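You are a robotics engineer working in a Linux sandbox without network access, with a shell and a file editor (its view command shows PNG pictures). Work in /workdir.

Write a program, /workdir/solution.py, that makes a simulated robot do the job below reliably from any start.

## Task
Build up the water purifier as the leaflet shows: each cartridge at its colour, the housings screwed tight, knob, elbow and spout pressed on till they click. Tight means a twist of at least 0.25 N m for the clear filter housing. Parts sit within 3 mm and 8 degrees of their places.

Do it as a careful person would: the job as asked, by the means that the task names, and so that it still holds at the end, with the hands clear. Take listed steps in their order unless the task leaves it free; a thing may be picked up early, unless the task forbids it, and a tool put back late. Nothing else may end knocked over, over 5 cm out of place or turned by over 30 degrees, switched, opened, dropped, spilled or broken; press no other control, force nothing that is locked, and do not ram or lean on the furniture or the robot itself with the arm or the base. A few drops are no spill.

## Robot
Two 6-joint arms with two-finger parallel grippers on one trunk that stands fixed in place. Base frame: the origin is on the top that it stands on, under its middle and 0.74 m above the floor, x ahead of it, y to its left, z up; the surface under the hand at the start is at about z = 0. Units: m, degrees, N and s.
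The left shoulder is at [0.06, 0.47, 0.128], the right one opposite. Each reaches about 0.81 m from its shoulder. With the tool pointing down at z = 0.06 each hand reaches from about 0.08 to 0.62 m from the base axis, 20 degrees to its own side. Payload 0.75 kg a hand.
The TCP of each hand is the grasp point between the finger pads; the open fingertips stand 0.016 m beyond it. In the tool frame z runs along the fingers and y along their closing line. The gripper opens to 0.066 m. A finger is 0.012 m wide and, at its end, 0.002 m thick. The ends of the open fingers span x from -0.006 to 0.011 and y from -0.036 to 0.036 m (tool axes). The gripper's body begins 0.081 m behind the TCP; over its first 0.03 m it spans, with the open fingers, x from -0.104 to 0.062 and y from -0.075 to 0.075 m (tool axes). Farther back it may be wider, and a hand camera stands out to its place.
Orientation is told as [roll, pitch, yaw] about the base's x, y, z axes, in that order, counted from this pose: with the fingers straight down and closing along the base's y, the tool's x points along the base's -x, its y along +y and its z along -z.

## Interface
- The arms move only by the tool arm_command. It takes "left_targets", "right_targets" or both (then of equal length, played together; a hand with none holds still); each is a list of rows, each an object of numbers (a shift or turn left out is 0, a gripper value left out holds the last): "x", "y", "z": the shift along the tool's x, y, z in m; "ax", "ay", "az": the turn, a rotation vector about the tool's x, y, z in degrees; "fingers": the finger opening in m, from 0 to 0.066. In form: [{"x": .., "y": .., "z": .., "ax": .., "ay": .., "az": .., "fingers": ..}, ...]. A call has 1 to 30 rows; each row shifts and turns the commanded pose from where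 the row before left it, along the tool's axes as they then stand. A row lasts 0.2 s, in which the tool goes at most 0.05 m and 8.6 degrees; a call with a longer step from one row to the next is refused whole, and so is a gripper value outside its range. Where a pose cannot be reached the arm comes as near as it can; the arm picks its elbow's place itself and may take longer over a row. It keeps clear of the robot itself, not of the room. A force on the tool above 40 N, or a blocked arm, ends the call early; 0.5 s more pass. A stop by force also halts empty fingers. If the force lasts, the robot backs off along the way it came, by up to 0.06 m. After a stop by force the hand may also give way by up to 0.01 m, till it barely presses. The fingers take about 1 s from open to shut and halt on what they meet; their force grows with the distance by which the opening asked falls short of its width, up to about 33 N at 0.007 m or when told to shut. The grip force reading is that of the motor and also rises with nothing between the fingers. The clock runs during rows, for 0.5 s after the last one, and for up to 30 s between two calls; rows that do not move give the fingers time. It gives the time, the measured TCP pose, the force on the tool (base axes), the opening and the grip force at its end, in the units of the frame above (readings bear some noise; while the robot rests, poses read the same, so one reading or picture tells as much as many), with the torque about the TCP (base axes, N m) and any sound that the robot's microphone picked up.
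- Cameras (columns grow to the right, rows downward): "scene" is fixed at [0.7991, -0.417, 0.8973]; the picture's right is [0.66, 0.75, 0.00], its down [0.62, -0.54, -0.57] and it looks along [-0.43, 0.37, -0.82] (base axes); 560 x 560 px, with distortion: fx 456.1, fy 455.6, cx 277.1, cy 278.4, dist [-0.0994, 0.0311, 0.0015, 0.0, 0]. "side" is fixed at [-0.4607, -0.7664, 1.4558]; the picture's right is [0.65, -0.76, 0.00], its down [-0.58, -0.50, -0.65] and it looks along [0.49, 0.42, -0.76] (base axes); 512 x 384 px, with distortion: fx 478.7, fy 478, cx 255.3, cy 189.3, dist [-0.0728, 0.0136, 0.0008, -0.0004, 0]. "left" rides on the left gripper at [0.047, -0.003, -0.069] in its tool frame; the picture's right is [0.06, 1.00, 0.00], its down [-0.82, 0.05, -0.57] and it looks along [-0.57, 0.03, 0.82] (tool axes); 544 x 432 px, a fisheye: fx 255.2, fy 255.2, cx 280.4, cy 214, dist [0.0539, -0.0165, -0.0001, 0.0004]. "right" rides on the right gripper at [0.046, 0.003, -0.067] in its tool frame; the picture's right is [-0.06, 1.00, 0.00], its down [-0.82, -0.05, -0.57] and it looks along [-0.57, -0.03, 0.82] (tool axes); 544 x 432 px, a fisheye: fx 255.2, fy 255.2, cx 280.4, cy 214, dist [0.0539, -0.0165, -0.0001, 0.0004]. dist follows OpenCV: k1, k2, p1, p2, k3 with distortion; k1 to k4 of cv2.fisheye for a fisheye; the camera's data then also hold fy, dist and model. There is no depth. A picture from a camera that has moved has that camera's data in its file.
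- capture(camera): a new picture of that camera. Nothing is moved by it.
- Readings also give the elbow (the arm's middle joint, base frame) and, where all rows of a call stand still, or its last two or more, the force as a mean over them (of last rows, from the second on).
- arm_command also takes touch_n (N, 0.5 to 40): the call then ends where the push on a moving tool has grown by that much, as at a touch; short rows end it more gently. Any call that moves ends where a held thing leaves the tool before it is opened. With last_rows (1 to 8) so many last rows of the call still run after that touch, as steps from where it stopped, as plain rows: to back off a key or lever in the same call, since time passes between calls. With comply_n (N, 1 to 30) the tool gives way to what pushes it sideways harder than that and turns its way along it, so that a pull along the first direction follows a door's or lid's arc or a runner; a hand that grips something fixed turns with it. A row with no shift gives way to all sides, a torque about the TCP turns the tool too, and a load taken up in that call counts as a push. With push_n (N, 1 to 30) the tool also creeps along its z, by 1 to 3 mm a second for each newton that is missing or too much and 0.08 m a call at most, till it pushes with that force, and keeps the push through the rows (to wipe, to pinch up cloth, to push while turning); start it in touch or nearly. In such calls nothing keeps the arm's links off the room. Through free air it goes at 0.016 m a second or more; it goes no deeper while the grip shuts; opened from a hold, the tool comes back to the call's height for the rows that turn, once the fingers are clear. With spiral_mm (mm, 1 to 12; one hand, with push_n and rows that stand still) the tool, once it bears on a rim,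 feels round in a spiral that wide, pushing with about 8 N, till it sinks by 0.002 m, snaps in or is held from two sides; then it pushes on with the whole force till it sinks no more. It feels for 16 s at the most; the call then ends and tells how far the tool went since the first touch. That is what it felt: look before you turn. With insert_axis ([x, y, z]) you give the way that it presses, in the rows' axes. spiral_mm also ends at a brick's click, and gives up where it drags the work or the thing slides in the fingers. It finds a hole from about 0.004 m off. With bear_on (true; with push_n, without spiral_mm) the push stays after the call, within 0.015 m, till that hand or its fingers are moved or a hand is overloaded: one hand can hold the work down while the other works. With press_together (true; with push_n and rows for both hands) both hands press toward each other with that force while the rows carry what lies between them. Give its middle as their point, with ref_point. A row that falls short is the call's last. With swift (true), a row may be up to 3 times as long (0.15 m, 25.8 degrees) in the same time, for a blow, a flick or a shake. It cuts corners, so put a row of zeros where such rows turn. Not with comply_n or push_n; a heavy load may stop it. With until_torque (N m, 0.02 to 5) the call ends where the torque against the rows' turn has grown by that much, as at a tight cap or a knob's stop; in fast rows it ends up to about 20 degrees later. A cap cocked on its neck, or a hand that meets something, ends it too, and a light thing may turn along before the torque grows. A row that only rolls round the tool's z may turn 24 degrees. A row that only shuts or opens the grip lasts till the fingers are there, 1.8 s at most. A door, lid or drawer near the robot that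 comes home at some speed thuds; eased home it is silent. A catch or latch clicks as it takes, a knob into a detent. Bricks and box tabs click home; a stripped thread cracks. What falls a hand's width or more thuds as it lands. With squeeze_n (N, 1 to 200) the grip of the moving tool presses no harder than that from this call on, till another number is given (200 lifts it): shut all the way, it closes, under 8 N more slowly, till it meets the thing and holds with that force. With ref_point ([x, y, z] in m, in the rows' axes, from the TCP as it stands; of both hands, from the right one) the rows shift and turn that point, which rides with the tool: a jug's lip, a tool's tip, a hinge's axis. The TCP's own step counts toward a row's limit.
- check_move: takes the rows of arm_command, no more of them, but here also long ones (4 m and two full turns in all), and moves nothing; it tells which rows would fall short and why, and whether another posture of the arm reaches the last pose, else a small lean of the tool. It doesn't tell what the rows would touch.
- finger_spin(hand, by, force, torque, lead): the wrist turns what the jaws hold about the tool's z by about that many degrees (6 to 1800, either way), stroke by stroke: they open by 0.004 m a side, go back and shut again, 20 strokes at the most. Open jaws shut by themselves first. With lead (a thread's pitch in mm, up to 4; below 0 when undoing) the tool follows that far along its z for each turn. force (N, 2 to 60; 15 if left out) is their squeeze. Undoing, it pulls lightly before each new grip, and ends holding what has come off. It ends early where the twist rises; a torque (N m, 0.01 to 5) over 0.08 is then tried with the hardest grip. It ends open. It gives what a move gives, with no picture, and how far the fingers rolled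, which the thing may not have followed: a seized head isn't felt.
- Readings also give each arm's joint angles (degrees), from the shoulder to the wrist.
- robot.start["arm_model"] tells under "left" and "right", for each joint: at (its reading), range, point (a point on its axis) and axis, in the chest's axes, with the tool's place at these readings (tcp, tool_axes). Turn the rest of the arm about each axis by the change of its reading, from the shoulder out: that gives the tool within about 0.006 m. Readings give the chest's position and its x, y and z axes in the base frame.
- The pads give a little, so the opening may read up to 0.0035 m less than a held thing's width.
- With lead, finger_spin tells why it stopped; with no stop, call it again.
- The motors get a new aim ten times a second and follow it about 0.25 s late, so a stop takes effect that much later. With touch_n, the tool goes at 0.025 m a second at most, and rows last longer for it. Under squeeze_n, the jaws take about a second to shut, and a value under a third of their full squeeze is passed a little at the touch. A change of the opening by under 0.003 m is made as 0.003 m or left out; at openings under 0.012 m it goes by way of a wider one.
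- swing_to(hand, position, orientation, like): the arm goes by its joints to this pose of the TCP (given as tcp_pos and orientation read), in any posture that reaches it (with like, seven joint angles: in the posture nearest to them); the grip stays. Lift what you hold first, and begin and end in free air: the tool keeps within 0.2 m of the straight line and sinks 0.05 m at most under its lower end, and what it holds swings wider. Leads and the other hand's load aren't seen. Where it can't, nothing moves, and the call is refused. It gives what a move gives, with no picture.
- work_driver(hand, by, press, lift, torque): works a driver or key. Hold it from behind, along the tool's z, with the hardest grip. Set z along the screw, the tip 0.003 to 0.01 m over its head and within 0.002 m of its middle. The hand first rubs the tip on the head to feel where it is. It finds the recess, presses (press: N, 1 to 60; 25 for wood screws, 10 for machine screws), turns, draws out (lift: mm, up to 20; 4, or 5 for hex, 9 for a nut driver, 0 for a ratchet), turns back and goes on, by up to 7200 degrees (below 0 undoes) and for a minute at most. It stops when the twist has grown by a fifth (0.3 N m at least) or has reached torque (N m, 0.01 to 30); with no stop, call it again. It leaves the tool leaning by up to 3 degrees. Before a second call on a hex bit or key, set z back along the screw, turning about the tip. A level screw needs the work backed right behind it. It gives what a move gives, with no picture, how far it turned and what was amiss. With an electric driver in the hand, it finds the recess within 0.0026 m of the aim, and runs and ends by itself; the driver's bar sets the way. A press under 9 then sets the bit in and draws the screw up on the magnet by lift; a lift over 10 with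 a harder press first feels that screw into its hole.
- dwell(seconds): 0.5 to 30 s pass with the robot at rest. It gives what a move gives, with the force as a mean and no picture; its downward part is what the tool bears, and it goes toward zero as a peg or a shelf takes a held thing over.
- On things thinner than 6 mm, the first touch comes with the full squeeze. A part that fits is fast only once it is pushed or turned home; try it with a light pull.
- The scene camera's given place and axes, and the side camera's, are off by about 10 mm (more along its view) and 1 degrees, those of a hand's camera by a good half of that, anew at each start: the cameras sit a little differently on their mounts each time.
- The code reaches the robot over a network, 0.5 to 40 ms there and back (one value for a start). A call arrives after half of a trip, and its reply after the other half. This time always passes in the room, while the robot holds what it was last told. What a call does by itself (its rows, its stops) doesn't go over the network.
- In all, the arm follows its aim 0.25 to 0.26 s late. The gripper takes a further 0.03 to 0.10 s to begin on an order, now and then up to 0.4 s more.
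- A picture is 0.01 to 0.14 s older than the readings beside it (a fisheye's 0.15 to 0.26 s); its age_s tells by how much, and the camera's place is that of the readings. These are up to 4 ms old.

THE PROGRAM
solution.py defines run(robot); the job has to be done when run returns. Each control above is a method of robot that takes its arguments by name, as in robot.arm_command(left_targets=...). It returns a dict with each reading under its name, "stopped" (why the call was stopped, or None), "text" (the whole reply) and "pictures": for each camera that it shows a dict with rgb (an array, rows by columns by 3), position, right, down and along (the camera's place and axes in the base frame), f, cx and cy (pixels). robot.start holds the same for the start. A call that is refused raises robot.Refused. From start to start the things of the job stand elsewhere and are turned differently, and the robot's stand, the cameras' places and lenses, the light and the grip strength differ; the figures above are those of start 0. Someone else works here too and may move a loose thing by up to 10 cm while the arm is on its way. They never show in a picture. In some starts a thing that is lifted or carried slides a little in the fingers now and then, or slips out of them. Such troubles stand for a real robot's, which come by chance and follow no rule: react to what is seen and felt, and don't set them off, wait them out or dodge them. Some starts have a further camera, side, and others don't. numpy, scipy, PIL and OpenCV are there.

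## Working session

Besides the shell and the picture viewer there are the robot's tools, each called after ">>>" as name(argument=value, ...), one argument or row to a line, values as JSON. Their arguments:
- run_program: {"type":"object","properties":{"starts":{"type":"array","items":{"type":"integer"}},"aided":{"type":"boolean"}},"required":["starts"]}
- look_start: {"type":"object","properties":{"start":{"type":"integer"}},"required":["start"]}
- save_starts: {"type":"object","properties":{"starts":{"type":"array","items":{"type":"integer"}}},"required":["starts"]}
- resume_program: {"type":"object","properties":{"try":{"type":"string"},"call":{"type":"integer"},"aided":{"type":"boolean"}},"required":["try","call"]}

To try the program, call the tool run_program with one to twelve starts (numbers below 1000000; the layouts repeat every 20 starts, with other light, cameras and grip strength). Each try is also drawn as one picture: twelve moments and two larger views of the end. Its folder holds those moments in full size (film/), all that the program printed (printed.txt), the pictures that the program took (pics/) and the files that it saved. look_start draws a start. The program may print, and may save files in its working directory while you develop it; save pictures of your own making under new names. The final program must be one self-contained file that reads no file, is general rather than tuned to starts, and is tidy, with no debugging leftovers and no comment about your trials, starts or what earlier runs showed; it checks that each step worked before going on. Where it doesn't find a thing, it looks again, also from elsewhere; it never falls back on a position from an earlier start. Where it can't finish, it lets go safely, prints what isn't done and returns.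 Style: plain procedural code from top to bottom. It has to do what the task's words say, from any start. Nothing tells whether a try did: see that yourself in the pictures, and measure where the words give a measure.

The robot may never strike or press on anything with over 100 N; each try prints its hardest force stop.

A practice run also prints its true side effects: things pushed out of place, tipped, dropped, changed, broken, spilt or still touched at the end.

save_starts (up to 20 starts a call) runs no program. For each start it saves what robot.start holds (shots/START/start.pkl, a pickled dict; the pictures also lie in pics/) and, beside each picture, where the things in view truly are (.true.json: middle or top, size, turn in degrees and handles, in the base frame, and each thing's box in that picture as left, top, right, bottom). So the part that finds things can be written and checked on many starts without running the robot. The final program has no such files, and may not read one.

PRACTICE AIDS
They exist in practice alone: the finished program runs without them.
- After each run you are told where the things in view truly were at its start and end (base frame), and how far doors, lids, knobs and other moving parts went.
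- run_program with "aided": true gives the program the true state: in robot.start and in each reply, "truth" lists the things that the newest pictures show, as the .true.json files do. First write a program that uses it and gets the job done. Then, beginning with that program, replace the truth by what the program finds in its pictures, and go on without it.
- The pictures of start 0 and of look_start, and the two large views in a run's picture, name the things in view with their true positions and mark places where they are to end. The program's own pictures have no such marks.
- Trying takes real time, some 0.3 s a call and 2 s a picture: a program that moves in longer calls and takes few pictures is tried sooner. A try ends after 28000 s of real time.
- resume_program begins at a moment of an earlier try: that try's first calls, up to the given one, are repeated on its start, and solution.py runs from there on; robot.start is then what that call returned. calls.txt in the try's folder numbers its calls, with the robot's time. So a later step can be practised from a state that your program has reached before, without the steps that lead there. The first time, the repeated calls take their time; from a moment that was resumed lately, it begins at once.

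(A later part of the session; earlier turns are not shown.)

>>> run_program(
  starts=[77,78,79,80,82],
  aided=true,
)

```text
start 77: the program ran to its end; ended at 1662 s after 1397 calls; force stops 1, the hardest at 40 N; side effects: none; picture: runs/041_start77/film.png
truly, at the start (base frame, m): purifier base middle [0.301, 0.052, 0.029], turned 21.0 degrees; red sealing ring middle [0.26, 0.423, 0.013], turned -90.0 degrees; white filter cartridge middle [0.448, 0.355, 0.047], turned 57.0 degrees; blue cartridge stopper middle [0.345, 0.423, 0.013], turned -90.0 degrees; red sealing ring middle [0.26, 0.335, 0.013], turned -90.0 degrees; black filter cartridge middle [0.46, 0.229, 0.047], turned -33.0 degrees; blue cartridge stopper middle [0.391, 0.294, 0.013], turned 100.0 degrees; red sealing ring middle [0.26, 0.247, 0.013], turned -90.0 degrees; orange filter cartridge middle [0.399, 0.442, 0.047], turned -14.0 degrees; blue cartridge stopper middle [0.397, 0.217, 0.013], turned 136.0 degrees; clear filter housing middle [0.408, -0.176, 0.032], turned 171.0 degrees; clear filter housing middle [0.43, -0.275, 0.061], turned -90.0 degrees; clear filter housing middle [0.433, -0.369, 0.032], turned -26.0 degrees; blue inlet elbow middle [0.353, -0.326, 0.012], turned -140.0 degrees; black flow knob middle [0.298, -0.338, 0.014], turned 106.0 degrees; swan neck spout middle [0.309, -0.205, 0.076], turned -90.0 degrees
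truly, at the end (base frame, m): purifier base middle [0.249, 0.004, 0.029], turned -4.0 degrees; red sealing ring middle [0.338, 0.025, 0.032], turned -49.0 degrees; white filter cartridge middle [0.164, 0.038, 0.087], turned -8.0 degrees; blue cartridge stopper middle [0.339, 0.025, 0.13], turned 117.0 degrees; red sealing ring middle [0.251, 0.031, 0.032], turned -65.0 degrees; black filter cartridge middle [0.251, 0.032, 0.087], turned 67.0 degrees; blue cartridge stopper middle [0.164, 0.039, 0.13], turned 65.0 degrees; red sealing ring middle [0.163, 0.039, 0.032], turned -63.0 degrees; orange filter cartridge middle [0.339, 0.025, 0.087], turned -63.0 degrees; blue cartridge stopper middle [0.251, 0.032, 0.13], turned -78.0 degrees; clear filter housing middle [0.339, 0.025, 0.091], turned -85.0 degrees; clear filter housing middle [0.164, 0.039, 0.091], turned -59.0 degrees; clear filter housing middle [0.251, 0.032, 0.091], turned -85.0 degrees; blue inlet elbow middle [0.133, -0.043, 0.048], turned -5.0 degrees; black flow knob middle [0.246, -0.04, 0.044], turned -63.0 degrees; swan neck spout middle [0.354, -0.077, 0.095], turned -6.0 degrees
housing 2: stopped in row 3 (right hand): the held thing left the tool; the commanded pose is now the measured one
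spout: it did not click
spout: it is not to be found
spout: it is not to be found
spout: it is not to be found
spout: it is not to be found
Stopped: it could not be fitted
Not done: spout

start 78: the program ran to its end; ended at 1503 s after 1229 calls; force stops 0; side effects: none; picture: runs/041_start78/film.png
truly, at the start (base frame, m): purifier base middle [0.337, 0.069, 0.029], turned 5.0 degrees; red sealing ring middle [0.26, 0.423, 0.013], turned -90.0 degrees; white filter cartridge middle [0.402, 0.351, 0.047], turned 28.0 degrees; blue cartridge stopper middle [0.374, 0.442, 0.013], turned -146.0 degrees; red sealing ring middle [0.26, 0.335, 0.013], turned -90.0 degrees; black filter cartridge middle [0.43, 0.247, 0.047], turned -90.0 degrees; blue cartridge stopper middle [0.336, 0.345, 0.013], turned 17.0 degrees; red sealing ring middle [0.26, 0.247, 0.013], turned -90.0 degrees; orange filter cartridge middle [0.461, 0.439, 0.047], turned 156.0 degrees; blue cartridge stopper middle [0.327, 0.236, 0.013], turned -36.0 degrees; clear filter housing middle [0.416, -0.166, 0.032], turned -6.0 degrees; clear filter housing middle [0.415, -0.274, 0.032], turned 8.0 degrees; clear filter housing middle [0.417, -0.364, 0.032], turned -3.0 degrees; blue inlet elbow middle [0.337, -0.263, 0.012], turned 96.0 degrees; black flow knob middle [0.277, -0.386, 0.014], turned 66.0 degrees; swan neck spout middle [0.309, -0.205, 0.076], turned -90.0 degrees
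truly, at the end (base frame, m): purifier base middle [0.253, 0.002, 0.029], turned -4.0 degrees; red sealing ring middle [0.342, 0.024, 0.032], turned -51.0 degrees; white filter cartridge middle [0.168, 0.035, 0.087], turned -38.0 degrees; blue cartridge stopper middle [0.343, 0.024, 0.13], turned 18.0 degrees; red sealing ring middle [0.255, 0.029, 0.032], turned -63.0 degrees; black filter cartridge middle [0.255, 0.03, 0.087], turned -81.0 degrees; blue cartridge stopper middle [0.167, 0.036, 0.13], turned 56.0 degrees; red sealing ring middle [0.167, 0.036, 0.032], turned -65.0 degrees; orange filter cartridge middle [0.343, 0.024, 0.087], turned 108.0 degrees; blue cartridge stopper middle [0.255, 0.031, 0.13], turned 33.0 degrees; clear filter housing middle [0.343, 0.023, 0.091], turned -71.0 degrees; clear filter housing middle [0.255, 0.03, 0.091], turned 170.0 degrees; clear filter housing middle [0.167, 0.036, 0.091], turned -83.0 degrees; blue inlet elbow middle [0.137, -0.046, 0.048], turned -6.0 degrees; black flow knob middle [0.25, -0.042, 0.044], turned -73.0 degrees; swan neck spout middle [0.361, -0.072, 0.095], turned -3.0 degrees
stopper 1: it is no longer where it was seen
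The purifier is built up.

start 79: the program ran to its end; ended at 980 s after 945 calls; force stops 0; side effects: none; picture: runs/041_start79/film.png
truly, at the start (base frame, m): purifier base middle [0.321, -0.088, 0.029], turned 169.0 degrees; red sealing ring middle [0.26, 0.323, 0.013], turned -90.0 degrees; white filter cartridge middle [0.462, 0.201, 0.047], turned -108.0 degrees; blue cartridge stopper middle [0.502, 0.366, 0.009], turned -67.0 degrees; red sealing ring middle [0.26, 0.235, 0.013], turned -90.0 degrees; black filter cartridge middle [0.408, 0.142, 0.047], turned -2.0 degrees; blue cartridge stopper middle [0.394, 0.198, 0.013], turned -147.0 degrees; red sealing ring middle [0.26, 0.147, 0.013], turned -90.0 degrees; orange filter cartridge middle [0.445, 0.325, 0.047], turned -99.0 degrees; blue cartridge stopper middle [0.353, 0.14, 0.013], turned -138.0 degrees; clear filter housing middle [0.386, -0.293, 0.032], turned -124.0 degrees; clear filter housing middle [0.43, -0.375, 0.061], turned -90.0 degrees; clear filter housing middle [0.414, -0.45, 0.032], turned -161.0 degrees; blue inlet elbow middle [0.328, -0.42, 0.012], turned 4.0 degrees; black flow knob middle [0.23, -0.462, 0.014], turned -54.0 degrees; swan neck spout middle [0.309, -0.305, 0.076], turned -90.0 degrees
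truly, at the end (base frame, m): purifier base middle [0.249, 0.001, 0.029], turned -5.0 degrees; red sealing ring middle [0.339, 0.02, 0.032], turned -51.0 degrees; white filter cartridge middle [0.165, 0.037, 0.087], turned 155.0 degrees; blue cartridge stopper middle [0.252, 0.028, 0.13], turned 106.0 degrees; red sealing ring middle [0.164, 0.037, 0.032], turned -67.0 degrees; black filter cartridge middle [0.252, 0.029, 0.087], turned -7.0 degrees; blue cartridge stopper middle [0.165, 0.038, 0.13], turned 176.0 degrees; red sealing ring middle [0.251, 0.029, 0.032], turned -65.0 degrees; orange filter cartridge middle [0.339, 0.021, 0.087], turned -134.0 degrees; blue cartridge stopper middle [0.331, 0.073, 0.016], turned 141.0 degrees; clear filter housing middle [0.386, -0.293, 0.032], turned -124.0 degrees; clear filter housing middle [0.43, -0.375, 0.061], turned -90.0 degrees; clear filter housing middle [0.414, -0.45, 0.032], turned -161.0 degrees; blue inlet elbow middle [0.328, -0.42, 0.012], turned 4.0 degrees; black flow knob middle [0.23, -0.462, 0.014], turned -54.0 degrees; swan neck spout middle [0.309, -0.305, 0.076], turned -90.0 degrees
moving the base: stopped in row 4 (right hand): the held thing left the tool; the commanded pose is now the measured one
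stopper 3: no hand can take it as it lies
stopper 3: no hand can take it as it lies
stopper 3: no hand can take it as it lies
stopper 3: no hand can take it as it lies
stopper 3: no hand can take it as it lies
Stopped: it could not be fitted
Not done: stopper 3, housing 1, housing 2, housing 3, knob, elbow, spout

start 80: the program ran to its end; ended at 1412 s after 1202 calls; force stops 0; side effects: none; picture: runs/041_start80/film.png
truly, at the start (base frame, m): purifier base middle [0.442, 0.027, 0.029], turned -91.0 degrees; red sealing ring middle [0.33, 0.438, 0.013], turned -102.0 degrees; white filter cartridge middle [0.466, 0.298, 0.047], turned 169.0 degrees; blue cartridge stopper middle [0.529, 0.3, 0.013], turned -139.0 degrees; red sealing ring middle [0.312, 0.352, 0.013], turned -102.0 degrees; black filter cartridge middle [0.434, 0.216, 0.047], turned -133.0 degrees; blue cartridge stopper middle [0.549, 0.474, 0.009], turned 156.0 degrees; red sealing ring middle [0.294, 0.266, 0.013], turned -102.0 degrees; orange filter cartridge middle [0.496, 0.403, 0.047], turned -102.0 degrees; blue cartridge stopper middle [0.377, 0.248, 0.013], turned -102.0 degrees; clear filter housing middle [0.48, -0.187, 0.061], turned -90.0 degrees; clear filter housing middle [0.512, -0.266, 0.032], turned -75.0 degrees; clear filter housing middle [0.511, -0.383, 0.061], turned -70.0 degrees; blue inlet elbow middle [0.412, -0.279, 0.012], turned -77.0 degrees; black flow knob middle [0.281, -0.342, 0.014], turned 25.0 degrees; swan neck spout middle [0.359, -0.205, 0.076], turned -90.0 degrees
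truly, at the end (base frame, m): purifier base middle [0.246, 0.004, 0.029], turned -6.0 degrees; red sealing ring middle [0.337, 0.023, 0.032], turned 113.0 degrees; white filter cartridge middle [0.161, 0.041, 0.087], turned 118.0 degrees; blue cartridge stopper middle [0.337, 0.023, 0.13], turned -9.0 degrees; red sealing ring middle [0.161, 0.04, 0.032], turned -64.0 degrees; black filter cartridge middle [0.249, 0.032, 0.087], turned -153.0 degrees; blue cartridge stopper middle [0.249, 0.031, 0.13], turned -160.0 degrees; red sealing ring middle [0.248, 0.031, 0.032], turned -63.0 degrees; orange filter cartridge middle [0.337, 0.023, 0.087], turned -137.0 degrees; blue cartridge stopper middle [0.161, 0.041, 0.13], turned -137.0 degrees; clear filter housing middle [0.249, 0.032, 0.091], turned -86.0 degrees; clear filter housing middle [0.336, 0.023, 0.091], turned -100.0 degrees; clear filter housing middle [0.161, 0.041, 0.091], turned -6.0 degrees; blue inlet elbow middle [0.129, -0.04, 0.048], turned -6.0 degrees; black flow knob middle [0.242, -0.04, 0.044], turned -26.0 degrees; swan neck spout middle [0.351, -0.073, 0.095], turned -6.0 degrees
moving the base: stopped in row 4 (right hand): the held thing left the tool; the commanded pose is now the measured one
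The purifier is built up.

start 82: the program ran to its end; ended at 1068 s after 998 calls; force stops 0; side effects: none; picture: runs/041_start82/film.png
truly, at the start (base frame, m): purifier base middle [0.324, 0.024, 0.029], turned -163.0 degrees; red sealing ring middle [0.26, 0.423, 0.013], turned -90.0 degrees; white filter cartridge middle [0.42, 0.34, 0.047], turned -173.0 degrees; blue cartridge stopper middle [0.357, 0.399, 0.013], turned -147.0 degrees; red sealing ring middle [0.26, 0.335, 0.013], turned -90.0 degrees; black filter cartridge middle [0.43, 0.247, 0.047], turned -90.0 degrees; blue cartridge stopper middle [0.36, 0.321, 0.013], turned -26.0 degrees; red sealing ring middle [0.26, 0.247, 0.013], turned -90.0 degrees; orange filter cartridge middle [0.43, 0.423, 0.047], turned -90.0 degrees; blue cartridge stopper middle [0.388, 0.177, 0.009], turned -94.0 degrees; clear filter housing middle [0.43, -0.187, 0.061], turned -90.0 degrees; clear filter housing middle [0.43, -0.275, 0.061], turned -90.0 degrees; clear filter housing middle [0.353, -0.482, 0.028], turned -8.0 degrees; blue inlet elbow middle [0.36, -0.266, 0.012], turned -82.0 degrees; black flow knob middle [0.246, -0.346, 0.014], turned 79.0 degrees; swan neck spout middle [0.309, -0.205, 0.076], turned -90.0 degrees
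truly, at the end (base frame, m): purifier base middle [0.25, 0.007, 0.029], turned -4.0 degrees; red sealing ring middle [0.339, 0.029, 0.032], turned -48.0 degrees; white filter cartridge middle [0.164, 0.041, 0.087], turned 123.0 degrees; blue cartridge stopper middle [0.251, 0.035, 0.13], turned 44.0 degrees; red sealing ring middle [0.251, 0.035, 0.032], turned -63.0 degrees; black filter cartridge middle [0.252, 0.035, 0.087], turned -79.0 degrees; blue cartridge stopper middle [0.164, 0.041, 0.13], turned -135.0 degrees; red sealing ring middle [0.164, 0.041, 0.032], turned -61.0 degrees; orange filter cartridge middle [0.339, 0.029, 0.087], turned -140.0 degrees; blue cartridge stopper middle [0.342, 0.022, 0.138], turned -121.0 degrees; clear filter housing middle [0.43, -0.189, 0.061], turned -89.0 degrees; clear filter housing middle [0.432, -0.277, 0.061], turned -89.0 degrees; clear filter housing middle [0.353, -0.482, 0.028], turned -8.0 degrees; blue inlet elbow middle [0.362, -0.269, 0.012], turned -81.0 degrees; black flow knob middle [0.248, -0.35, 0.014], turned 79.0 degrees; swan neck spout middle [0.31, -0.21, 0.076], turned -88.0 degrees
moving the base: stopped in row 4 (right hand): the held thing left the tool; the commanded pose is now the measured one
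stopper 2: it is not between the fingers as it should be
stopper 3: it is not between the fingers as it should be
stopper 3: something is in the fingers' way
stopper 3: it does not sit right
stopper 3: it is not to be found
stopper 3: it is not to be found
Stopped: it could not be fitted
Not done: stopper 3, housing 1, housing 2, housing 3, knob, elbow, spout
```

```bash
cd /workdir && sed -n '/===== spout/,$p' runs/041_start77/out.txt | cut -c1-260 | head -60; echo; grep -n "  ! \|PRINT" runs/041_start77/out.txt | cut -c1-200
```

```text
1365.7 ===== spout cpu 93 calls 950 pics 165
1374.0   holders [[342.0, -298.0, 12.0], [348.0, -166.0, 11.0]]
1374.0  examine #165 True spout [ 314.1 -202.8   74.1] y-90 t3 | err [-0.6  0.6 -1.9] y-90.0 t3 share 0.88  
1374.0  plan right cost 1.0 final True tilts 3 0 point [ 0.  0. 60.]
1387.7  picked #167 ('spout', 0.9, 112) spout [ 314.5 -202.7  106.3] y-90 t3 | err [-0.2 -0.3 -2.7] y-90.0 t3 g 0.0078
1395.6   load #168 [(0.74, 23), (0.7, 23), (0.51, 21)] d [ 0.1 -0.1  0.3] [-0.  -1.1 -0.1]
1395.6   base #168 (0.84, 81) 96 d [-0.1 -0.  -0.3] -0.0
1400.7   load #169 [(0.81, 25), (0.9, 28), (0.41, 13)] d [0.1 0.  0.2] [ 0.  -0.7  0. ]
1400.7   base #169 (0.79, 83) 105 d [-0.3 -0.1 -0.1] 0.1
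1403.0  lined up onbase [111.8 -68.5 112.5] t0.2 | true [111.1 -69.4 116. ] y0 t2 z[0.05, 0.182]
1406.1  lowered onbase [112.1 -68.4  92.6] t0.3 | true [112.1 -69.3  96. ] y0 t2 z[0.03, 0.162] F[3.0, 4.1, 3.1] T[-0.25, 0.05, -0.01] g0.0078
1407.3   bear 7 [ 0.1 -0.5 -1.5] F[3.1, 3.2, 10.7] T[0.17, 0.06, 0.05] g0.0078 [0.03, 0.162]
1408.4   bear 13 [ 0.  -2.7 -2.6] F[3.4, 5.1, 17.7] T[0.23, 0.07, -0.04] g0.0079 [0.028, 0.162]
1409.4   bear 18 [-0.8 -6.3 -9.6] F[1.1, 0.2, 15.7] T[0.2, -0.05, -0.05] g0.008 [0.026, 0.162]
1410.7   bear 24 [ -1.6  -9.7 -16.2] F[-0.9, -2.2, 25.4] T[-0.13, 0.19, -0.02] g0.0078 [0.026, 0.162]
1412.5   ! arm_command stopped in row 4 (right hand): the force on the tool passed its limit at 40 N (the readings are from after the 
1412.5   bear 30 [ -2.  -12.9 -15.8] F[-4.0, -6.5, -0.5] T[0.19, -0.2, 0.01] g0.0078 [0.026, 0.162]
1415.0   bear 35 [ -2.2 -15.9 -16.2] F[-7.3, -12.8, 33.6] T[-0.35, 0.46, -0.05] g0.0078 [0.026, 0.162]
1419.0  released onbase [111.8 -71.3  78.3] t1.9 | true [110.4 -73.5  95. ] y-2 t6 z[0.026, 0.163]
1419.0 PRINT spout: it did not click
1426.7   base #170 (0.77, 105) 136 d [-0.4  0.6 -0.6] 0.1
1426.7 seek base [253.9   6.1] -4.2 | true [249.   4.] -4
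1435.6  examine #171 False spout [360.5 -73.9  78.3] y-4 t2 | err [  1.6   1.  -16.7] y-6.0 t6 share 0.00  [('spout', 0.48, 112), ('spout', 0.47, 108), ('spout', 0.49, 124), ('spout', 0.4, 90), ('spout', 0.47, 116)]
1487.9 search #173 spou0:0.09@[308. 604.]
1502.7  examine #191 False spout [308.6 604.2  71. ] y-63 t2 | err [-50.3 679.1 -24. ] y-6.0 t6 share 0.41  [('spout', 0.32, 75), ('spout', 0.27, 60), ('spout', 0.28, 66), ('spout', 0.24, 57), ('spout', 0.26, 63)]
1550.7 search #193 spou2:0.07@[486. 138.]
1570.0  examine #211 False spout [486.9 138.5   8.9] y98 t94 | err [128.  213.4 -86.1] y-6.0 t6 share 0.41  [('spout', 0.39, 100), ('spout', 0.27, 66), ('spout', 0.25, 65), ('spout', 0.32, 75), ('spout', 0.18, 46)]
1623.0 search #213 spou0:0.09@[346. 599.]
1638.5  examine #231 False spout [346.3 600.   71.7] y50 t4 | err [-12.6 674.9 -23.3] y-6.0 t6 share 0.41  [('spout', 0.55, 78), ('spout', 0.4, 55), ('spout', 0.46, 61), ('spout', 0.35, 46), ('spout', 0.42, 57)]
1638.5 PRINT spout: it is not to be found
1645.6   base #233 (0.77, 105) 136 d [ 1.  -0.5 -0.2] -0.1
1645.6 seek base [254.9   5.6] -4.3 | true [249.   4.] -4
1645.6 PRINT spout: it is not to be found
1650.3   base #234 (0.85, 101) 119 d [-0.1 -0.2 -0.4] 0.0
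1650.3 seek base [254.8   5.4] -4.3 | true [249.   4.] -4
1650.3 PRINT spout: it is not to be found
1654.7   base #235 (0.82, 98) 120 d [ 0.   0.2 -0.5] -0.0
1654.7 seek base [254.9   5.7] -4.3 | true [249.   4.] -4
1654.7 PRINT spout: it is not to be found
1659.0   base #236 (0.82, 98) 120 d [-0.3 -0.  -0.4] 0.0
1659.0 seek base [254.5   5.6] -4.3 | true [249.   4.] -4
1659.0 PRINT Stopped: it could not be fitted
1661.9 PRINT Not done: spout
1661.9 END cpu 126 calls 1158 pics 237

176: 825.5   ! arm_command stopped in row 21 (left hand): the torque grew by the amount asked; the commanded pose is now the measured one 
190: 862.3   ! arm_command stopped in row 3 (right hand): the held thing left the tool; the commanded pose is now the measured one 
191: 862.3 PRINT housing 2: stopped in row 3 (right hand): the held thing left the tool; the commanded pose is now the measured one
212:1018.2   ! arm_command stopped in row 21 (left hand): the torque grew by the amount asked; the commanded pose is now the measured one 
241:1185.1   ! arm_command stopped in row 23 (left hand): the torque grew by the amount asked; the commanded pose is now the measured one 
277:1282.2   ! arm_command  snap
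306:1362.8   ! arm_command  snap
328:1412.5   ! arm_command stopped in row 4 (right hand): the force on the tool passed its limit at 40 N (the readings are from after the 
332:1419.0 PRINT spout: it did not click
342:1638.5 PRINT spout: it is not to be found
345:1645.6 PRINT spout: it is not to be found
348:1650.3 PRINT spout: it is not to be found
351:1654.7 PRINT spout: it is not to be found
354:1659.0 PRINT Stopped: it could not be fitted
355:1661.9 PRINT Not done: spout
```

```bash
cd /workdir && sed -n '/===== stopper 3/,$p' runs/041_start79/out.txt | cut -c1-260 | head -40; grep -n "search\|drag\|places\|seek" runs/041_start79/out.txt | cut -c1-400; echo; sed -n '/===== stopper 2/,$p' runs/041_start82/out.txt | cut -c1-260 | head -150
```

```text
 702.5 ===== stopper 3 cpu 81 calls 536 pics 135
 716.7  examine #137 True stopper [327.6  72.2  17.8] y-131 t93 | err [ 0.6 -0.3  1.8] y141.0 t90 share 0.59  
 716.7 PRINT stopper 3: no hand can take it as it lies
 723.1   base #139 (0.98, 48) 49 d [ 0.4 -0.  -0.5] -0.1
 723.1 seek base [245.    0.6] -5.2 | true [249.   1.] -5
 729.1  examine #140 True stopper [328.3  72.4  15.8] y-131 t92 | err [ 1.3 -0.2 -0.2] y141.0 t90 share 0.59  
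 729.1 PRINT stopper 3: no hand can take it as it lies
 735.8   base #142 (0.84, 27) 32 d [ 0.4  0.9 -0.3] -0.3
 735.8 seek base [245.    0.6] -5.2 | true [249.   1.] -5
 742.4  examine #143 True stopper [328.   72.5  16.2] y-131 t92 | err [ 1.  -0.1  0.2] y141.0 t90 share 0.73  
 742.4 PRINT stopper 3: no hand can take it as it lies
 749.6   base #145 (0.97, 109) 112 d [ 0.7 -0.  -0.4] -0.2
 749.6 seek base [245.7   0.5] -5.3 | true [249.   1.] -5
 798.4 search #146 hous1:0.36@[ 409. -451.] hous0:0.30@[ 424. -376.] hous1:0.27@[ 381. -294.] elbo2:0.87@[ 324. -420.] stop2:0.15@[327.  72.] spou0:0.27@[ 303. -307.] knob0:0.63@[ 224. -462.]
 820.3  examine #164 True stopper [328.2  73.2  17.3] y54 t86 | err [0.5 0.7 1.3] y141.0 t90 share 0.64  
 820.3 PRINT stopper 3: no hand can take it as it lies
 826.6   base #166 (0.97, 110) 113 d [-0.3  0.3  0. ] 0.1
 826.6 seek base [245.3   0.8] -5.3 | true [249.   1.] -5
 834.6  examine #167 False stopper [328.2  73.2  17.3] y54 t86 | err [0.8 0.4 1.3] y141.0 t90 share 0.64  [('stopper', 0.44, 39), ('stopper', 0.41, 37), ('stopper', 0.27, 18), ('stopper', 0.24, 20), ('stopper', 0.28, 18)]
 880.2 search #169 hous1:0.39@[ 409. -451.] hous0:0.34@[ 424. -376.] hous1:0.28@[ 381. -295.] elbo2:0.84@[ 324. -421.] stop0:0.09@[ 423. -345.] spou0:0.31@[ 302. -306.] knob0:0.40@[ 225. -463.]
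 906.3  examine #191 False stopper [ 471.5 -360.    16.4] y176 t37 | err [ 144.2 -432.8    0.4] y141.0 t90 share 1.00  [('stopper', 0.26, 9), ('stopper', 0.46, 13), ('stopper', 0.38, 3), ('stopper', 1.0, 3), ('stopper', 0.0, 0)]
 955.7 search #193 hous1:0.36@[ 409. -451.] hous0:0.30@[ 424. -376.] hous1:0.26@[ 381. -294.] elbo2:0.88@[ 324. -420.] stop2:0.06@[327.  72.] spou0:0.30@[ 303. -307.] knob0:0.62@[ 225. -462.]
 970.4  examine #211 True stopper [328.2  73.2  17. ] y52 t86 | err [0.8 0.4 1. ] y141.0 t90 share 0.91  
 970.4 PRINT stopper 3: no hand can take it as it lies
 977.4   base #213 (0.95, 104) 109 d [ 0.3 -0.3 -0.2] -0.0
 977.4 seek base [245.6   0.5] -5.3 | true [249.   1.] -5
 977.4 PRINT Stopped: it could not be fitted
 980.0 PRINT Not done: stopper 3, housing 1, housing 2, housing 3, knob, elbow, spout
 980.0 END cpu 126 calls 731 pics 214
2: 117.9 search #0 hous1:0.39@[ 409. -451.] hous0:0.35@[ 424. -376.] hous1:0.28@[ 381. -295.] oran0:0.73@[442. 324.] whit0:0.44@[458. 200.] blac0:0.42@[404. 141.] ring0:0.87@[256. 234.] ring0:0.86@[256. 146.] ring0:0.84@[257. 323.] stop0:0.90@[390. 197.] elbo2:0.86@[ 324. -421.] stop0:0.84@[349. 139.] stop0:0.75@[498. 365.] spou0:0.29@[ 303. -306.] knob0:0.40@[ 225. -463.]
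3: 117.9 places [250. -55.   0.] [250.  -0.] -5
4: 117.9 drag plan 16 21
8: 223.3 seek base [255.3 -49.9] 45.9 | true [258. -51.] 46
9: 223.3 drag plan 8 8
11: 255.6 dragged base [246.5  -0.2] -6.3 | true [249.   1.] -5
13: 260.3 seek base [246.1   0.7] -5.3 | true [249.   1.] -5
15: 343.0 search #68 hous1:0.39@[ 409. -451.] hous0:0.33@[ 424. -376.] hous1:0.28@[ 381. -295.] oran0:0.72@[442. 324.] whit0:0.46@[458. 201.] blac0:0.41@[404. 142.] ring0:0.90@[257. 235.] ring0:0.89@[256. 147.] ring0:0.89@[257. 323.] stop0:0.90@[390. 198.] elbo2:0.86@[ 324. -421.] stop0:0.83@[498. 365.] stop0:0.83@[349. 140.] spou0:0.29@[ 302. -306.] knob0:0.38@[ 225. -463.]
144: 723.1 seek base [245.    0.6] -5.2 | true [249.   1.] -5
148: 735.8 seek base [245.    0.6] -5.2 | true [249.   1.] -5
152: 749.6 seek base [245.7   0.5] -5.3 | true [249.   1.] -5
153: 798.4 search #146 hous1:0.36@[ 409. -451.] hous0:0.30@[ 424. -376.] hous1:0.27@[ 381. -294.] elbo2:0.87@[ 324. -420.] stop2:0.15@[327.  72.] spou0:0.27@[ 303. -307.] knob0:0.63@[ 224. -462.]
157: 826.6 seek base [245.3   0.8] -5.3 | true [249.   1.] -5
159: 880.2 search #169 hous1:0.39@[ 409. -451.] hous0:0.34@[ 424. -376.] hous1:0.28@[ 381. -295.] elbo2:0.84@[ 324. -421.] stop0:0.09@[ 423. -345.] spou0:0.31@[ 302. -306.] knob0:0.40@[ 225. -463.]
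161: 955.7 search #193 hous1:0.36@[ 409. -451.] hous0:0.30@[ 424. -376.] hous1:0.26@[ 381. -294.] elbo2:0.88@[ 324. -420.] stop2:0.06@[327.  72.] spou0:0.30@[ 303. -307.] knob0:0.62@[ 225. -462.]
165: 977.4 seek base [245.6   0.5] -5.3 | true [249.   1.] -5

 640.0 ===== stopper 2 cpu 78 calls 464 pics 129
 648.2  examine #129 True stopper [391.2 172.2  10.5] y0 t3 | err [ 3.6 -2.6  1.5] y-94.0 t0 share 0.83  
 648.2  plan left cost 3.8 final True tilts 3 0 point [ 0.   0.  13.5]
 662.4 PRINT stopper 2: it is not between the fingers as it should be
 665.2  released onbase [128.  180.2   9.4] t2.6 | true [126.9 178.3   9. ] y-88 t0 z[0.0, 0.018]
 668.9   base #132 (0.94, 80) 85 d [ 0.6 -0.4 -0. ] -0.1
 668.9 seek base [249.6   4.8] -4.6 | true [250.   7.] -4
 675.4  examine #133 True stopper [364.1 392.4  13.1] y-0 t2 | err [ 6.5 -1.5  0.1] y-148.0 t0 share 0.90  
 675.4  plan left cost 5.5 final True tilts 28 30 point [ 0.   0.  13.5]
 687.6  picked #135 ('stopper', 1.0, 28) stopper [364.9 392.   42. ] y-135 t2 | err [ 6.4 -1.8  0. ] y-147.0 t0 g 0.0304
 692.9   load #136 [(1.0, 16), (1.0, 16), (0.42, 8)] d [-0.3 -0.   0.1] [-0.   0.1 -0. ]
 692.9   base #136 (0.92, 24) 26 d [ 0.3  0.  -0.4] -0.4
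 698.0   load #137 [(1.0, 16), (1.0, 16), (0.37, 7)] d [-0. -0. -0.] [0.  0.1 0. ]
 698.0   base #137 (0.92, 23) 25 d [ 0.   0.1 -0.5] -0.5
 698.7  lined up onbase [ -0.   27.8 144.3] t0.1 | true [ -1.  28. 144.] y47 t1 z[0.134, 0.153]
 699.9  lowered onbase [ -0.3  27.9 135.6] t0.4 | true [ -1.  28. 135.] y47 t1 z[0.126, 0.145] F[4.6, -19.0, 7.9] T[0.32, -0.04, 0.1] g0.0304
 701.4   bear 7 [-0.9 -0.2  0.1] F[-0.9, 9.1, 11.6] T[-0.18, -0.49, -0.14] g0.0304 [0.125, 0.144]
 702.7   bear 13 [-1.7 -1.   0.2] F[1.8, 10.6, 21.4] T[-0.07, -0.77, -0.18] g0.0304 [0.125, 0.145]
 706.1  released onbase [ -0.2  27.5 135.6] t3.4 | true [ -1.  28. 135.] y48 t2 z[0.125, 0.145]
 712.5   bear 7 [-0.5  0.3  3.9] F[-1.8, 4.8, 5.1] T[-0.31, -0.26, 0.02] g0.0069 [0.124, 0.142]
 713.6   bear 13 [-1.   0.6  0.9] F[-2.1, 1.6, 13.6] T[0.0, 0.0, 0.04] g0.0069 [0.121, 0.139]
 714.7   bear 18 [-1.2  0.7  0.8] F[1.8, -4.0, 25.1] T[0.23, 0.04, 0.01] g0.0069 [0.121, 0.139]
 715.6   bear 24 [-1.6  0.9  0.8] F[-4.3, 9.0, 21.6] T[-0.39, -0.16, -0.01] g0.0069 [0.121, 0.139]
 717.7  pushed onbase [  0.   28.  130.3] t0.0 | true [ -1.  28. 130.] y48 t0 z[0.121, 0.139]
 718.7   base #138 (0.9, 69) 77 d [ 0.2 -0.3 -0.1] -0.0
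 718.7   sits True [-0.  -0.2 -0.6] 0
 718.7  CONFIRMED True ('stopper', 0.82, 18) onbase [  0.   28.  130.3] t0.0 | true [ -1.  28. 130.] y48 t0 z[0.121, 0.139]
 718.7 ===== stopper 3 cpu 83 calls 524 pics 139
 726.9  examine #139 True stopper [391.9 171.   10.4] y0 t2 | err [ 3.4 -2.8  1.4] y-92.0 t0 share 0.91  
 726.9  plan left cost 3.9 final True tilts 2 0 point [ 0.   0.  13.5]
 742.0 PRINT stopper 3: it is not between the fingers as it should be
 745.1  released onbase [128.9 178.    9.5] t2.1 | true [127.  176.3   9. ] y-90 t0 z[0.0, 0.018]
 748.8   base #142 (0.95, 80) 84 d [ 0.5 -0.4 -0.1] -0.2
 748.8 seek base [249.6   4.8] -4.6 | true [250.   7.] -4
 755.7  examine #143 True stopper [392.5 169.6   9.9] y-0 t2 | err [ 3.9 -2.2  0.9] y-94.0 t0 share 0.89  
 755.7  plan left cost 4.1 final True tilts 2 0 point [ 0.   0.  13.5]
 766.6 PRINT stopper 3: something is in the fingers' way
 772.1   base #146 (0.97, 84) 87 d [ 0.6 -0.1  0.2] -0.2
 772.1 seek base [250.2   4.7] -4.9 | true [250.   7.] -4
 821.5 search #147 hous0:0.39@[ 428. -196.] hous0:0.37@[ 428. -283.] hous1:0.33@[ 347. -487.] elbo2:0.74@[ 359. -275.] stop2:0.38@[ 67. 165.] spou0:0.27@[ 306. -215.] knob0:0.37@[ 244. -353.]
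 841.0  examine #165 False stopper [ 67.3 165.5  19.9] y1 t90 | err [ -96.9  126.9 -110.1] y-135.0 t0 share 1.00  [('knob', 0.19, 20), ('knob', 0.4, 36), ('knob', 0.35, 74), ('knob', 0.2, 40), ('stopper', 0.0, 0)]
 888.0 search #167 hous0:0.40@[ 428. -284.] hous0:0.38@[ 428. -196.] hous1:0.34@[ 347. -487.] elbo2:0.74@[ 358. -275.] stop0:0.35@[391. 169.] spou0:0.34@[ 306. -214.] knob0:0.63@[ 244. -353.]
 905.0  examine #185 True stopper [392.4 169.6   9.4] y-0 t3 | err [ 3.1 -2.1  0.4] y-94.0 t0 share 0.91  
 905.0  plan left cost 4.7 final True tilts 3 0 point [ 0.   0.  13.5]
 917.8  picked #187 ('stopper', 0.88, 28) stopper [395.9 172.5  37.2] y-45 t3 | err [-2.3  2.8  0.2] y-101.0 t2 g 0.0304
 922.4   load #188 [(0.04, 1), (0.0, 0), (0.0, 0)] d [0. 0. 0.] [0. 0. 0.]
 922.4   base #188 (0.98, 48) 49 d [-0.4 -0.1 -0.8] 0.1
 926.6   load #189 [(0.0, 0), (0.0, 0), (0.0, 0)] d [0. 0. 0.] [0. 0. 0.]
 926.6   base #189 (0.91, 43) 47 d [-0.4  0.1 -0.7] 0.1
 926.6  lined up onbase [ 87.1  27.7 144.5] t0.1 | true [ 90.7  21.4 144. ] y-117 t3 z[0.134, 0.154]
 927.8  lowered onbase [ 87.5  27.1 138.8] t0.5 | true [ 90.8  20.4 138. ] y-117 t2 z[0.128, 0.148] F[10.9, -16.2, 8.8] T[0.27, 0.05, 0.01] g0.0304
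 929.1   bear 7 [-0.7  0.5  3.6] F[-7.2, 10.2, 5.7] T[-0.33, -0.39, 0.03] g0.0304 [0.128, 0.148]
 930.2   bear 13 [-1.4  0.5  3. ] F[-4.4, 7.8, 13.8] T[-0.16, -0.35, 0.02] g0.0304 [0.129, 0.147]
 933.0  released onbase [ 86.5  27.8 138.1] t0.1 | true [ 90.7  21.4 138. ] y-117 t0 z[0.129, 0.147]
 938.0   bear 7 [-1.3  1.4  8.4] F[-6.8, 10.0, 4.8] T[-0.26, -0.23, 0.04] g0.0066 [0.127, 0.149]
 939.1   bear 13 [-1.7  1.6  8.5] F[-8.0, 12.4, 11.4] T[-0.24, -0.33, 0.05] g0.0066 [0.128, 0.148]
 940.0   bear 18 [-2.   1.8  8.5] F[-8.1, 10.6, 17.9] T[-0.17, 0.07, -0.03] g0.0066 [0.128, 0.148]
 941.0   bear 24 [-2.3  1.9  7.6] F[-11.1, 15.7, 19.6] T[-0.4, -0.14, 0.02] g0.0066 [0.121, 0.155]
 941.9   bear 30 [-2.3  1.7  7.8] F[-9.1, 15.0, 26.4] T[-0.42, -0.21, 0.02] g0.0063 [0.121, 0.155]
 942.8   bear 35 [-2.5  1.6  7.7] F[-0.2, -0.3, 37.9] T[0.12, 0.02, 0.05] g0.0063 [0.121, 0.155]
 945.1  pushed onbase [ 88.   28.  130.3] t0.0 | true [ 90.7  21.4 138. ] y-117 t0 z[0.129, 0.147]
 946.1   base #190 (0.92, 48) 52 d [-0.5 -0.1 -0.6] -0.1
 951.6  examine #191 False stopper [340.3  25.1 130.3] y-65 t0 | err [-1.9  5.4 -7.7] y-121.0 t0 share 0.00  [('stopper', 0.14, 7), ('stopper', 0.14, 3), ('stopper', 0.03, 1), ('stopper', 0.0, 0), ('stopper', 0.0, 0)]
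 951.6  CONFIRMED False ('stopper', 0.0, 0) onbase [ 88.   28.  130.3] t0.0 | true [ 90.7  21.4 138. ] y-117 t0 z[0.129, 0.147]
 951.6 PRINT stopper 3: it does not sit right
 955.9   base #193 (0.96, 50) 52 d [ 0.2 -0.6 -0.3] -0.1
 955.9 seek base [250.2   4.7] -4.9 | true [250.   7.] -4
 982.6  examine #198 False stopper [340.    5.3  36.3] y87 t34 | err [  -2.2  -14.4 -101.7] y-121.0 t0 share 0.57  [('stopper', 0.0, 0), ('stopper', 0.0, 0), ('stopper', 0.0, 0), ('stopper', 0.0, 0), ('stopper', 0.0, 0)]
1033.6 search #200 hous0:0.39@[ 428. -196.] hous0:0.38@[ 428. -283.] hous1:0.33@[ 347. -488.] elbo2:0.75@[ 359. -275.] stop2:0.15@[ 66. 166.] spou0:0.27@[ 307. -215.] knob0:0.39@[ 244. -353.]
1052.7  examine #218 False stopper [ 66.7 166.   20. ] y3 t90 | err [ -97.5  127.4 -110. ] y-135.0 t0 share 1.00  [('knob', 0.39, 34), ('knob', 0.29, 22), ('knob', 0.33, 68), ('knob', 0.18, 36), ('stopper', 0.0, 0)]
1052.7 PRINT stopper 3: it is not to be found
1061.8   base #220 (0.95, 93) 98 d [ 0.5 -0.9 -0.7] 0.2
1061.8 seek base [250.7   3.8] -4.7 | true [250.   7.] -4
1061.8 PRINT stopper 3: it is not to be found
1066.0   base #221 (0.89, 84) 94 d [ 0.2  0.3 -0.6] 0.0
1066.0 seek base [251.    4.1] -4.7 | true [250.   7.] -4
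1066.0 PRINT Stopped: it could not be fitted
1068.2 PRINT Not done: stopper 3, housing 1, housing 2, housing 3, knob, elbow, spout
1068.2 END cpu 120 calls 776 pics 222
```

```bash
cd /workdir && for f in runs/03[3-9]_start*/out.txt runs/041*/out.txt; do if grep -q "===== spout" $f; then echo $f; sed -n '/===== spout/,$p' $f | grep "plan\|lowered\|bear\|snap\|released" | cut -c1-170 | head -12; fi; done
```

```text
runs/033_start63/out.txt
1336.6  plan right cost 1.0 final True tilts 3 0 point [ 0.  0. 60.]
1405.0  lowered onbase [112.3 -64.3  97.2] t1.0 | true [109.3 -57.5 112. ] y-5 t11 z[0.042, 0.182] F[8.0, 12.4, 13.0] T[-0.31, 0.17, -0.02] g0.0078
1406.0   bear 7 [-1.   3.4  4.3] F[-5.9, -6.4, 5.8] T[0.37, -0.36, 0.01] g0.0078 [0.042, 0.182]
1407.1   bear 13 [-1.4  5.2  4.5] F[9.7, 14.4, 19.8] T[-0.1, -0.08, 0.05] g0.0076 [0.042, 0.182]
1408.0   bear 18 [-1.9  7.   4.6] F[7.4, 10.2, 22.4] T[0.23, -0.16, 0.0] g0.0076 [0.042, 0.182]
1409.0   bear 24 [-2.9  4.8  0.5] F[9.4, 12.7, 25.3] T[-0.02, 0.03, -0.03] g0.0079 [0.043, 0.18]
1410.1   bear 30 [-3.8  3.1 -2.5] F[-1.6, -3.5, 23.8] T[0.31, -0.36, -0.02] g0.0076 [0.043, 0.18]
1411.2   bear 35 [-4.6  2.  -2.5] F[-6.9, -9.7, 32.5] T[0.2, -0.22, 0.04] g0.0076 [0.043, 0.18]
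1415.2  released onbase [111.9 -70.   90.7] t0.9 | true [ 26.5 -92.4  26. ] y97 t111 z[-0.007, 0.058]
runs/035_start65/out.txt
1313.6  plan right cost 1.1 final True tilts 3 0 point [ 0.  0. 60.]
1343.4  lowered onbase [111.7 -68.1  92.8] t0.2 | true [112.1 -65.5  97. ] y0 t0 z[0.031, 0.162] F[4.4, 6.4, 6.8] T[-0.26, 0.28, 0.01] g0.0078
1344.7   bear 7 [-0.3 -1.2 -1.2] F[-3.5, -2.8, 7.2] T[0.37, -0.26, -0.02] g0.0078 [0.031, 0.162]
1345.8   bear 13 [-0.3 -2.4 -2.6] F[-1.8, -2.4, 13.6] T[0.29, -0.14, 0.01] g0.0078 [0.03, 0.162]
1346.7   bear 18 [-1.1 -4.8 -9. ] F[5.6, 5.1, 18.4] T[-0.21, 0.16, 0.04] g0.0078 [0.03, 0.162]
1348.0   ! arm_command  snap
1348.0   bear 24 [ -1.4  -8.3 -13.5] F[-5.0, -8.2, 22.7] T[-1.29, 0.42, 0.09] g0.0078 [0.028, 0.161]
1352.1  released onbase [112.  -71.   81.1] t1.5 | true [112.1 -65.5  95. ] y0 t0 z[0.03, 0.161]
runs/035_start71/out.txt
1375.2  plan right cost 1.0 final True tilts 4 0 point [ 0.  0. 60.]
1412.2  lowered onbase [112.9 -66.6  93.6] t0.2 | true [110.9 -66.4  97. ] y-2 t1 z[0.031, 0.163] F[6.6, 10.0, 4.8] T[-0.22, 0.09, -0.03] g0.0078
1413.5   bear 7 [-0.6  0.1 -1. ] F[6.4, 11.0, 13.7] T[-0.03, 0.3, -0.01] g0.0078 [0.031, 0.162]
1414.6   ! arm_command  snap
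1414.6   bear 13 [-0.6 -0.4 -2.4] F[-2.2, -3.0, 13.7] T[0.34, -0.08, -0.03] g0.0078 [0.03, 0.161]
1418.6  released onbase [112.9 -67.5  92. ] t0.1 | true [111.  -67.4  95. ] y-2 t0 z[0.03, 0.161]
runs/038_start70/out.txt
1306.0  plan right cost 1.0 final True tilts 3 0 point [ 0.  0. 60.]
1337.9  lowered onbase [111.9 -67.6  95. ] t0.5 | true [112.1 -67.8  96. ] y0 t1 z[0.03, 0.162] F[7.8, 11.8, 10.5] T[-0.37, 0.14, -0.05] g0.0077
1338.8   bear 7 [0.1 0.6 1.4] F[0.9, 0.2, 9.7] T[0.4, -0.11, 0.02] g0.0077 [0.03, 0.162]
1340.0   bear 13 [-0.2  0.1  1.4] F[2.1, 3.2, 15.5] T[0.34, -0.25, 0.03] g0.0077 [0.029, 0.162]
1340.9   ! arm_command  snap
1340.9   bear 18 [ 0.1  0.3 -0.1] F[-0.4, -1.3, 17.5] T[0.26, -0.11, -0.02] g0.0077 [0.029, 0.161]
1345.0  released onbase [111.9 -68.   93.6] t0.2 | true [111.9 -65.9  95. ] y0 t0 z[0.03, 0.161]
runs/039_start72/out.txt
1333.2  plan right cost 1.0 final True tilts 3 0 point [ 0.  0. 60.]
1366.9  lowered onbase [111.3 -68.8  93.6] t0.3 | true [111.4 -68.2  96. ] y-1 t1 z[0.03, 0.162] F[1.8, 1.9, 3.4] T[-0.2, 0.23, -0.01] g0.0078
1368.0   bear 7 [-0.4 -1.2 -0.6] F[-1.9, -3.9, 6.9] T[0.27, -0.2, -0.05] g0.0078 [0.03, 0.162]
1369.2   bear 13 [-0.7 -3.2 -1.3] F[-4.9, -6.8, 13.4] T[0.22, -0.14, -0.04] g0.0078 [0.029, 0.162]
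1370.1   bear 18 [-1.3 -7.  -7.8] F[-3.9, -6.7, 13.5] T[0.28, -0.17, -0.02] g0.0083 [0.026, 0.162]
1371.5   ! arm_command  snap
1371.5   bear 24 [ -1.2 -10.8 -13.4] F[2.8, 3.1, 27.9] T[-1.86, 1.03, -0.01] g0.0078 [0.027, 0.162]
1375.5  released onbase [111.8 -72.   81.1] t2.0 | true [111.4 -67.2  95. ] y-2 t0 z[0.03, 0.161]
runs/039_start73/out.txt
1408.4  plan right cost 1.0 final True tilts 4 0 point [ 0.  0. 60.]
1441.2  lowered onbase [111.7 -68.6  94.8] t0.2 | true [112.7 -67.6 100. ] y0 t1 z[0.034, 0.165] F[0.7, 1.4, 4.0] T[-0.27, 0.15, 0.01] g0.0077
1442.4   bear 7 [-0.4 -2.1 -2.2] F[-3.9, -5.1, 5.1] T[0.36, -0.21, 0.01] g0.0077 [0.03, 0.162]
1443.5   bear 13 [-0.6 -4.  -4.6] F[0.4, 0.3, 15.7] T[-0.05, 0.19, -0.02] g0.0077 [0.029, 0.162]
1444.6   bear 18 [ -0.9  -6.6 -11. ] F[0.7, 1.6, 18.8] T[-0.07, 0.22, -0.01] g0.0077 [0.028, 0.162]
1445.9   ! arm_command  snap
1445.9   bear 24 [ -0.7  -9.  -11.2] F[-1.6, -3.5, 29.7] T[-1.51, 0.85, -0.04] g0.0077 [0.028, 0.161]
1450.1  released onbase [111.7 -70.8  83. ] t1.2 | true [111.9 -65.9  95. ] y0 t0 z[0.03, 0.161]
runs/039_start75/out.txt
1504.0  plan right cost 1.0 final True tilts 2 0 point [ 0.  0. 60.]
1539.3  lowered onbase [113.2 -69.1  95.2] t0.2 | true [111.7 -64.9  99. ] y0 t0 z[0.033, 0.164] F[1.2, 0.5, 4.3] T[-0.25, 0.19, -0.01] g0.0078
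1540.4   bear 7 [-0.3 -0.8 -0.9] F[-0.1, 0.3, 7.8] T[0.32, -0.22, -0.04] g0.0078 [0.031, 0.162]
1541.5   ! arm_command  snap
1541.5   bear 13 [ 0.3 -1.2 -2.3] F[6.8, 10.4, 17.7] T[-0.18, 0.21, 0.02] g0.0078 [0.03, 0.161]
1545.6  released onbase [113.4 -69.4  91.7] t0.2 | true [111.7 -64.9  95. ] y0 t0 z[0.03, 0.161]
runs/039_start76/out.txt
1348.8  plan right cost 1.1 final True tilts 3 0 point [ 0.  0. 60.]
1383.0  lowered onbase [112.  -68.6  93.7] t0.1 | true [113.3 -67.4  98. ] y3 t1 z[0.032, 0.164] F[0.0, 0.4, 3.2] T[-0.34, 0.09, 0.0] g0.0077
1384.1   bear 7 [ 0.3 -0.4 -1.7] F[-0.5, -1.3, 7.2] T[0.46, -0.04, 0.01] g0.0077 [0.031, 0.162]
1385.2   bear 13 [ 0.2 -1.2 -1.9] F[5.7, 8.5, 19.0] T[-0.07, 0.13, -0.02] g0.0077 [0.03, 0.162]
1386.1   ! arm_command  snap
1386.1   bear 18 [ 0.8 -1.6 -3.1] F[0.1, -0.6, 18.5] T[0.35, -0.07, 0.02] g0.0077 [0.03, 0.161]
1390.3  released onbase [112.  -69.3  90.4] t0.3 | true [113.2 -66.4  95. ] y3 t0 z[0.03, 0.161]
runs/041_start77/out.txt
1374.0  plan right cost 1.0 final True tilts 3 0 point [ 0.  0. 60.]
1406.1  lowered onbase [112.1 -68.4  92.6] t0.3 | true [112.1 -69.3  96. ] y0 t2 z[0.03, 0.162] F[3.0, 4.1, 3.1] T[-0.25, 0.05, -0.01] g0.0078
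1407.3   bear 7 [ 0.1 -0.5 -1.5] F[3.1, 3.2, 10.7] T[0.17, 0.06, 0.05] g0.0078 [0.03, 0.162]
1408.4   bear 13 [ 0.  -2.7 -2.6] F[3.4, 5.1, 17.7] T[0.23, 0.07, -0.04] g0.0079 [0.028, 0.162]
1409.4   bear 18 [-0.8 -6.3 -9.6] F[1.1, 0.2, 15.7] T[0.2, -0.05, -0.05] g0.008 [0.026, 0.162]
1410.7   bear 24 [ -1.6  -9.7 -16.2] F[-0.9, -2.2, 25.4] T[-0.13, 0.19, -0.02] g0.0078 [0.026, 0.162]
1412.5   bear 30 [ -2.  -12.9 -15.8] F[-4.0, -6.5, -0.5] T[0.19, -0.2, 0.01] g0.0078 [0.026, 0.162]
1415.0   bear 35 [ -2.2 -15.9 -16.2] F[-7.3, -12.8, 33.6] T[-0.35, 0.46, -0.05] g0.0078 [0.026, 0.162]
1419.0  released onbase [111.8 -71.3  78.3] t1.9 | true [110.4 -73.5  95. ] y-2 t6 z[0.026, 0.163]
runs/041_start78/out.txt
1459.5  plan right cost 1.0 final True tilts 3 0 point [ 0.  0. 60.]
1491.9  lowered onbase [112.3 -68.5  95.3] t0.2 | true [113.  -67.3  98. ] y1 t1 z[0.033, 0.164] F[0.5, 0.3, 4.5] T[-0.3, 0.3, 0.01] g0.0076
1493.0   bear 7 [-0.2 -0.8 -0.9] F[8.0, 10.4, 13.1] T[-0.17, 0.21, -0.04] g0.0076 [0.031, 0.162]
1494.2   bear 13 [-0.8 -1.8 -1.2] F[-2.2, -3.2, 14.3] T[0.38, -0.09, 0.02] g0.0076 [0.03, 0.162]
1495.1   ! arm_command  snap
1495.1   bear 18 [-0.8 -2.2 -2.2] F[-3.2, -3.8, 18.2] T[0.16, 0.01, -0.02] g0.0076 [0.029, 0.161]
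1499.4  released onbase [111.4 -69.2  91.9] t0.1 | true [112.9 -66.3  95. ] y1 t0 z[0.03, 0.161]
runs/041_start80/out.txt
1370.7  plan right cost 1.0 final True tilts 3 0 point [ 0.  0. 60.]
1402.2  lowered onbase [112.8 -68.1  95.3] t0.2 | true [111.7 -67.7  96. ] y0 t2 z[0.03, 0.162] F[1.8, 1.4, 5.2] T[-0.28, 0.25, -0.02] g0.0078
1403.4   bear 7 [0.4 0.3 1.1] F[0.3, 0.7, 8.9] T[0.36, -0.29, 0.04] g0.0078 [0.029, 0.162]
1404.5   ! arm_command  snap
1404.5   bear 13 [ 0.7  0.6 -0.3] F[2.7, 4.9, 14.3] T[0.08, 0.17, -0.03] g0.0078 [0.03, 0.161]
1408.3  released onbase [112.9 -68.   93.5] t0.2 | true [112.5 -65.6  95. ] y0 t0 z[0.03, 0.161]
```

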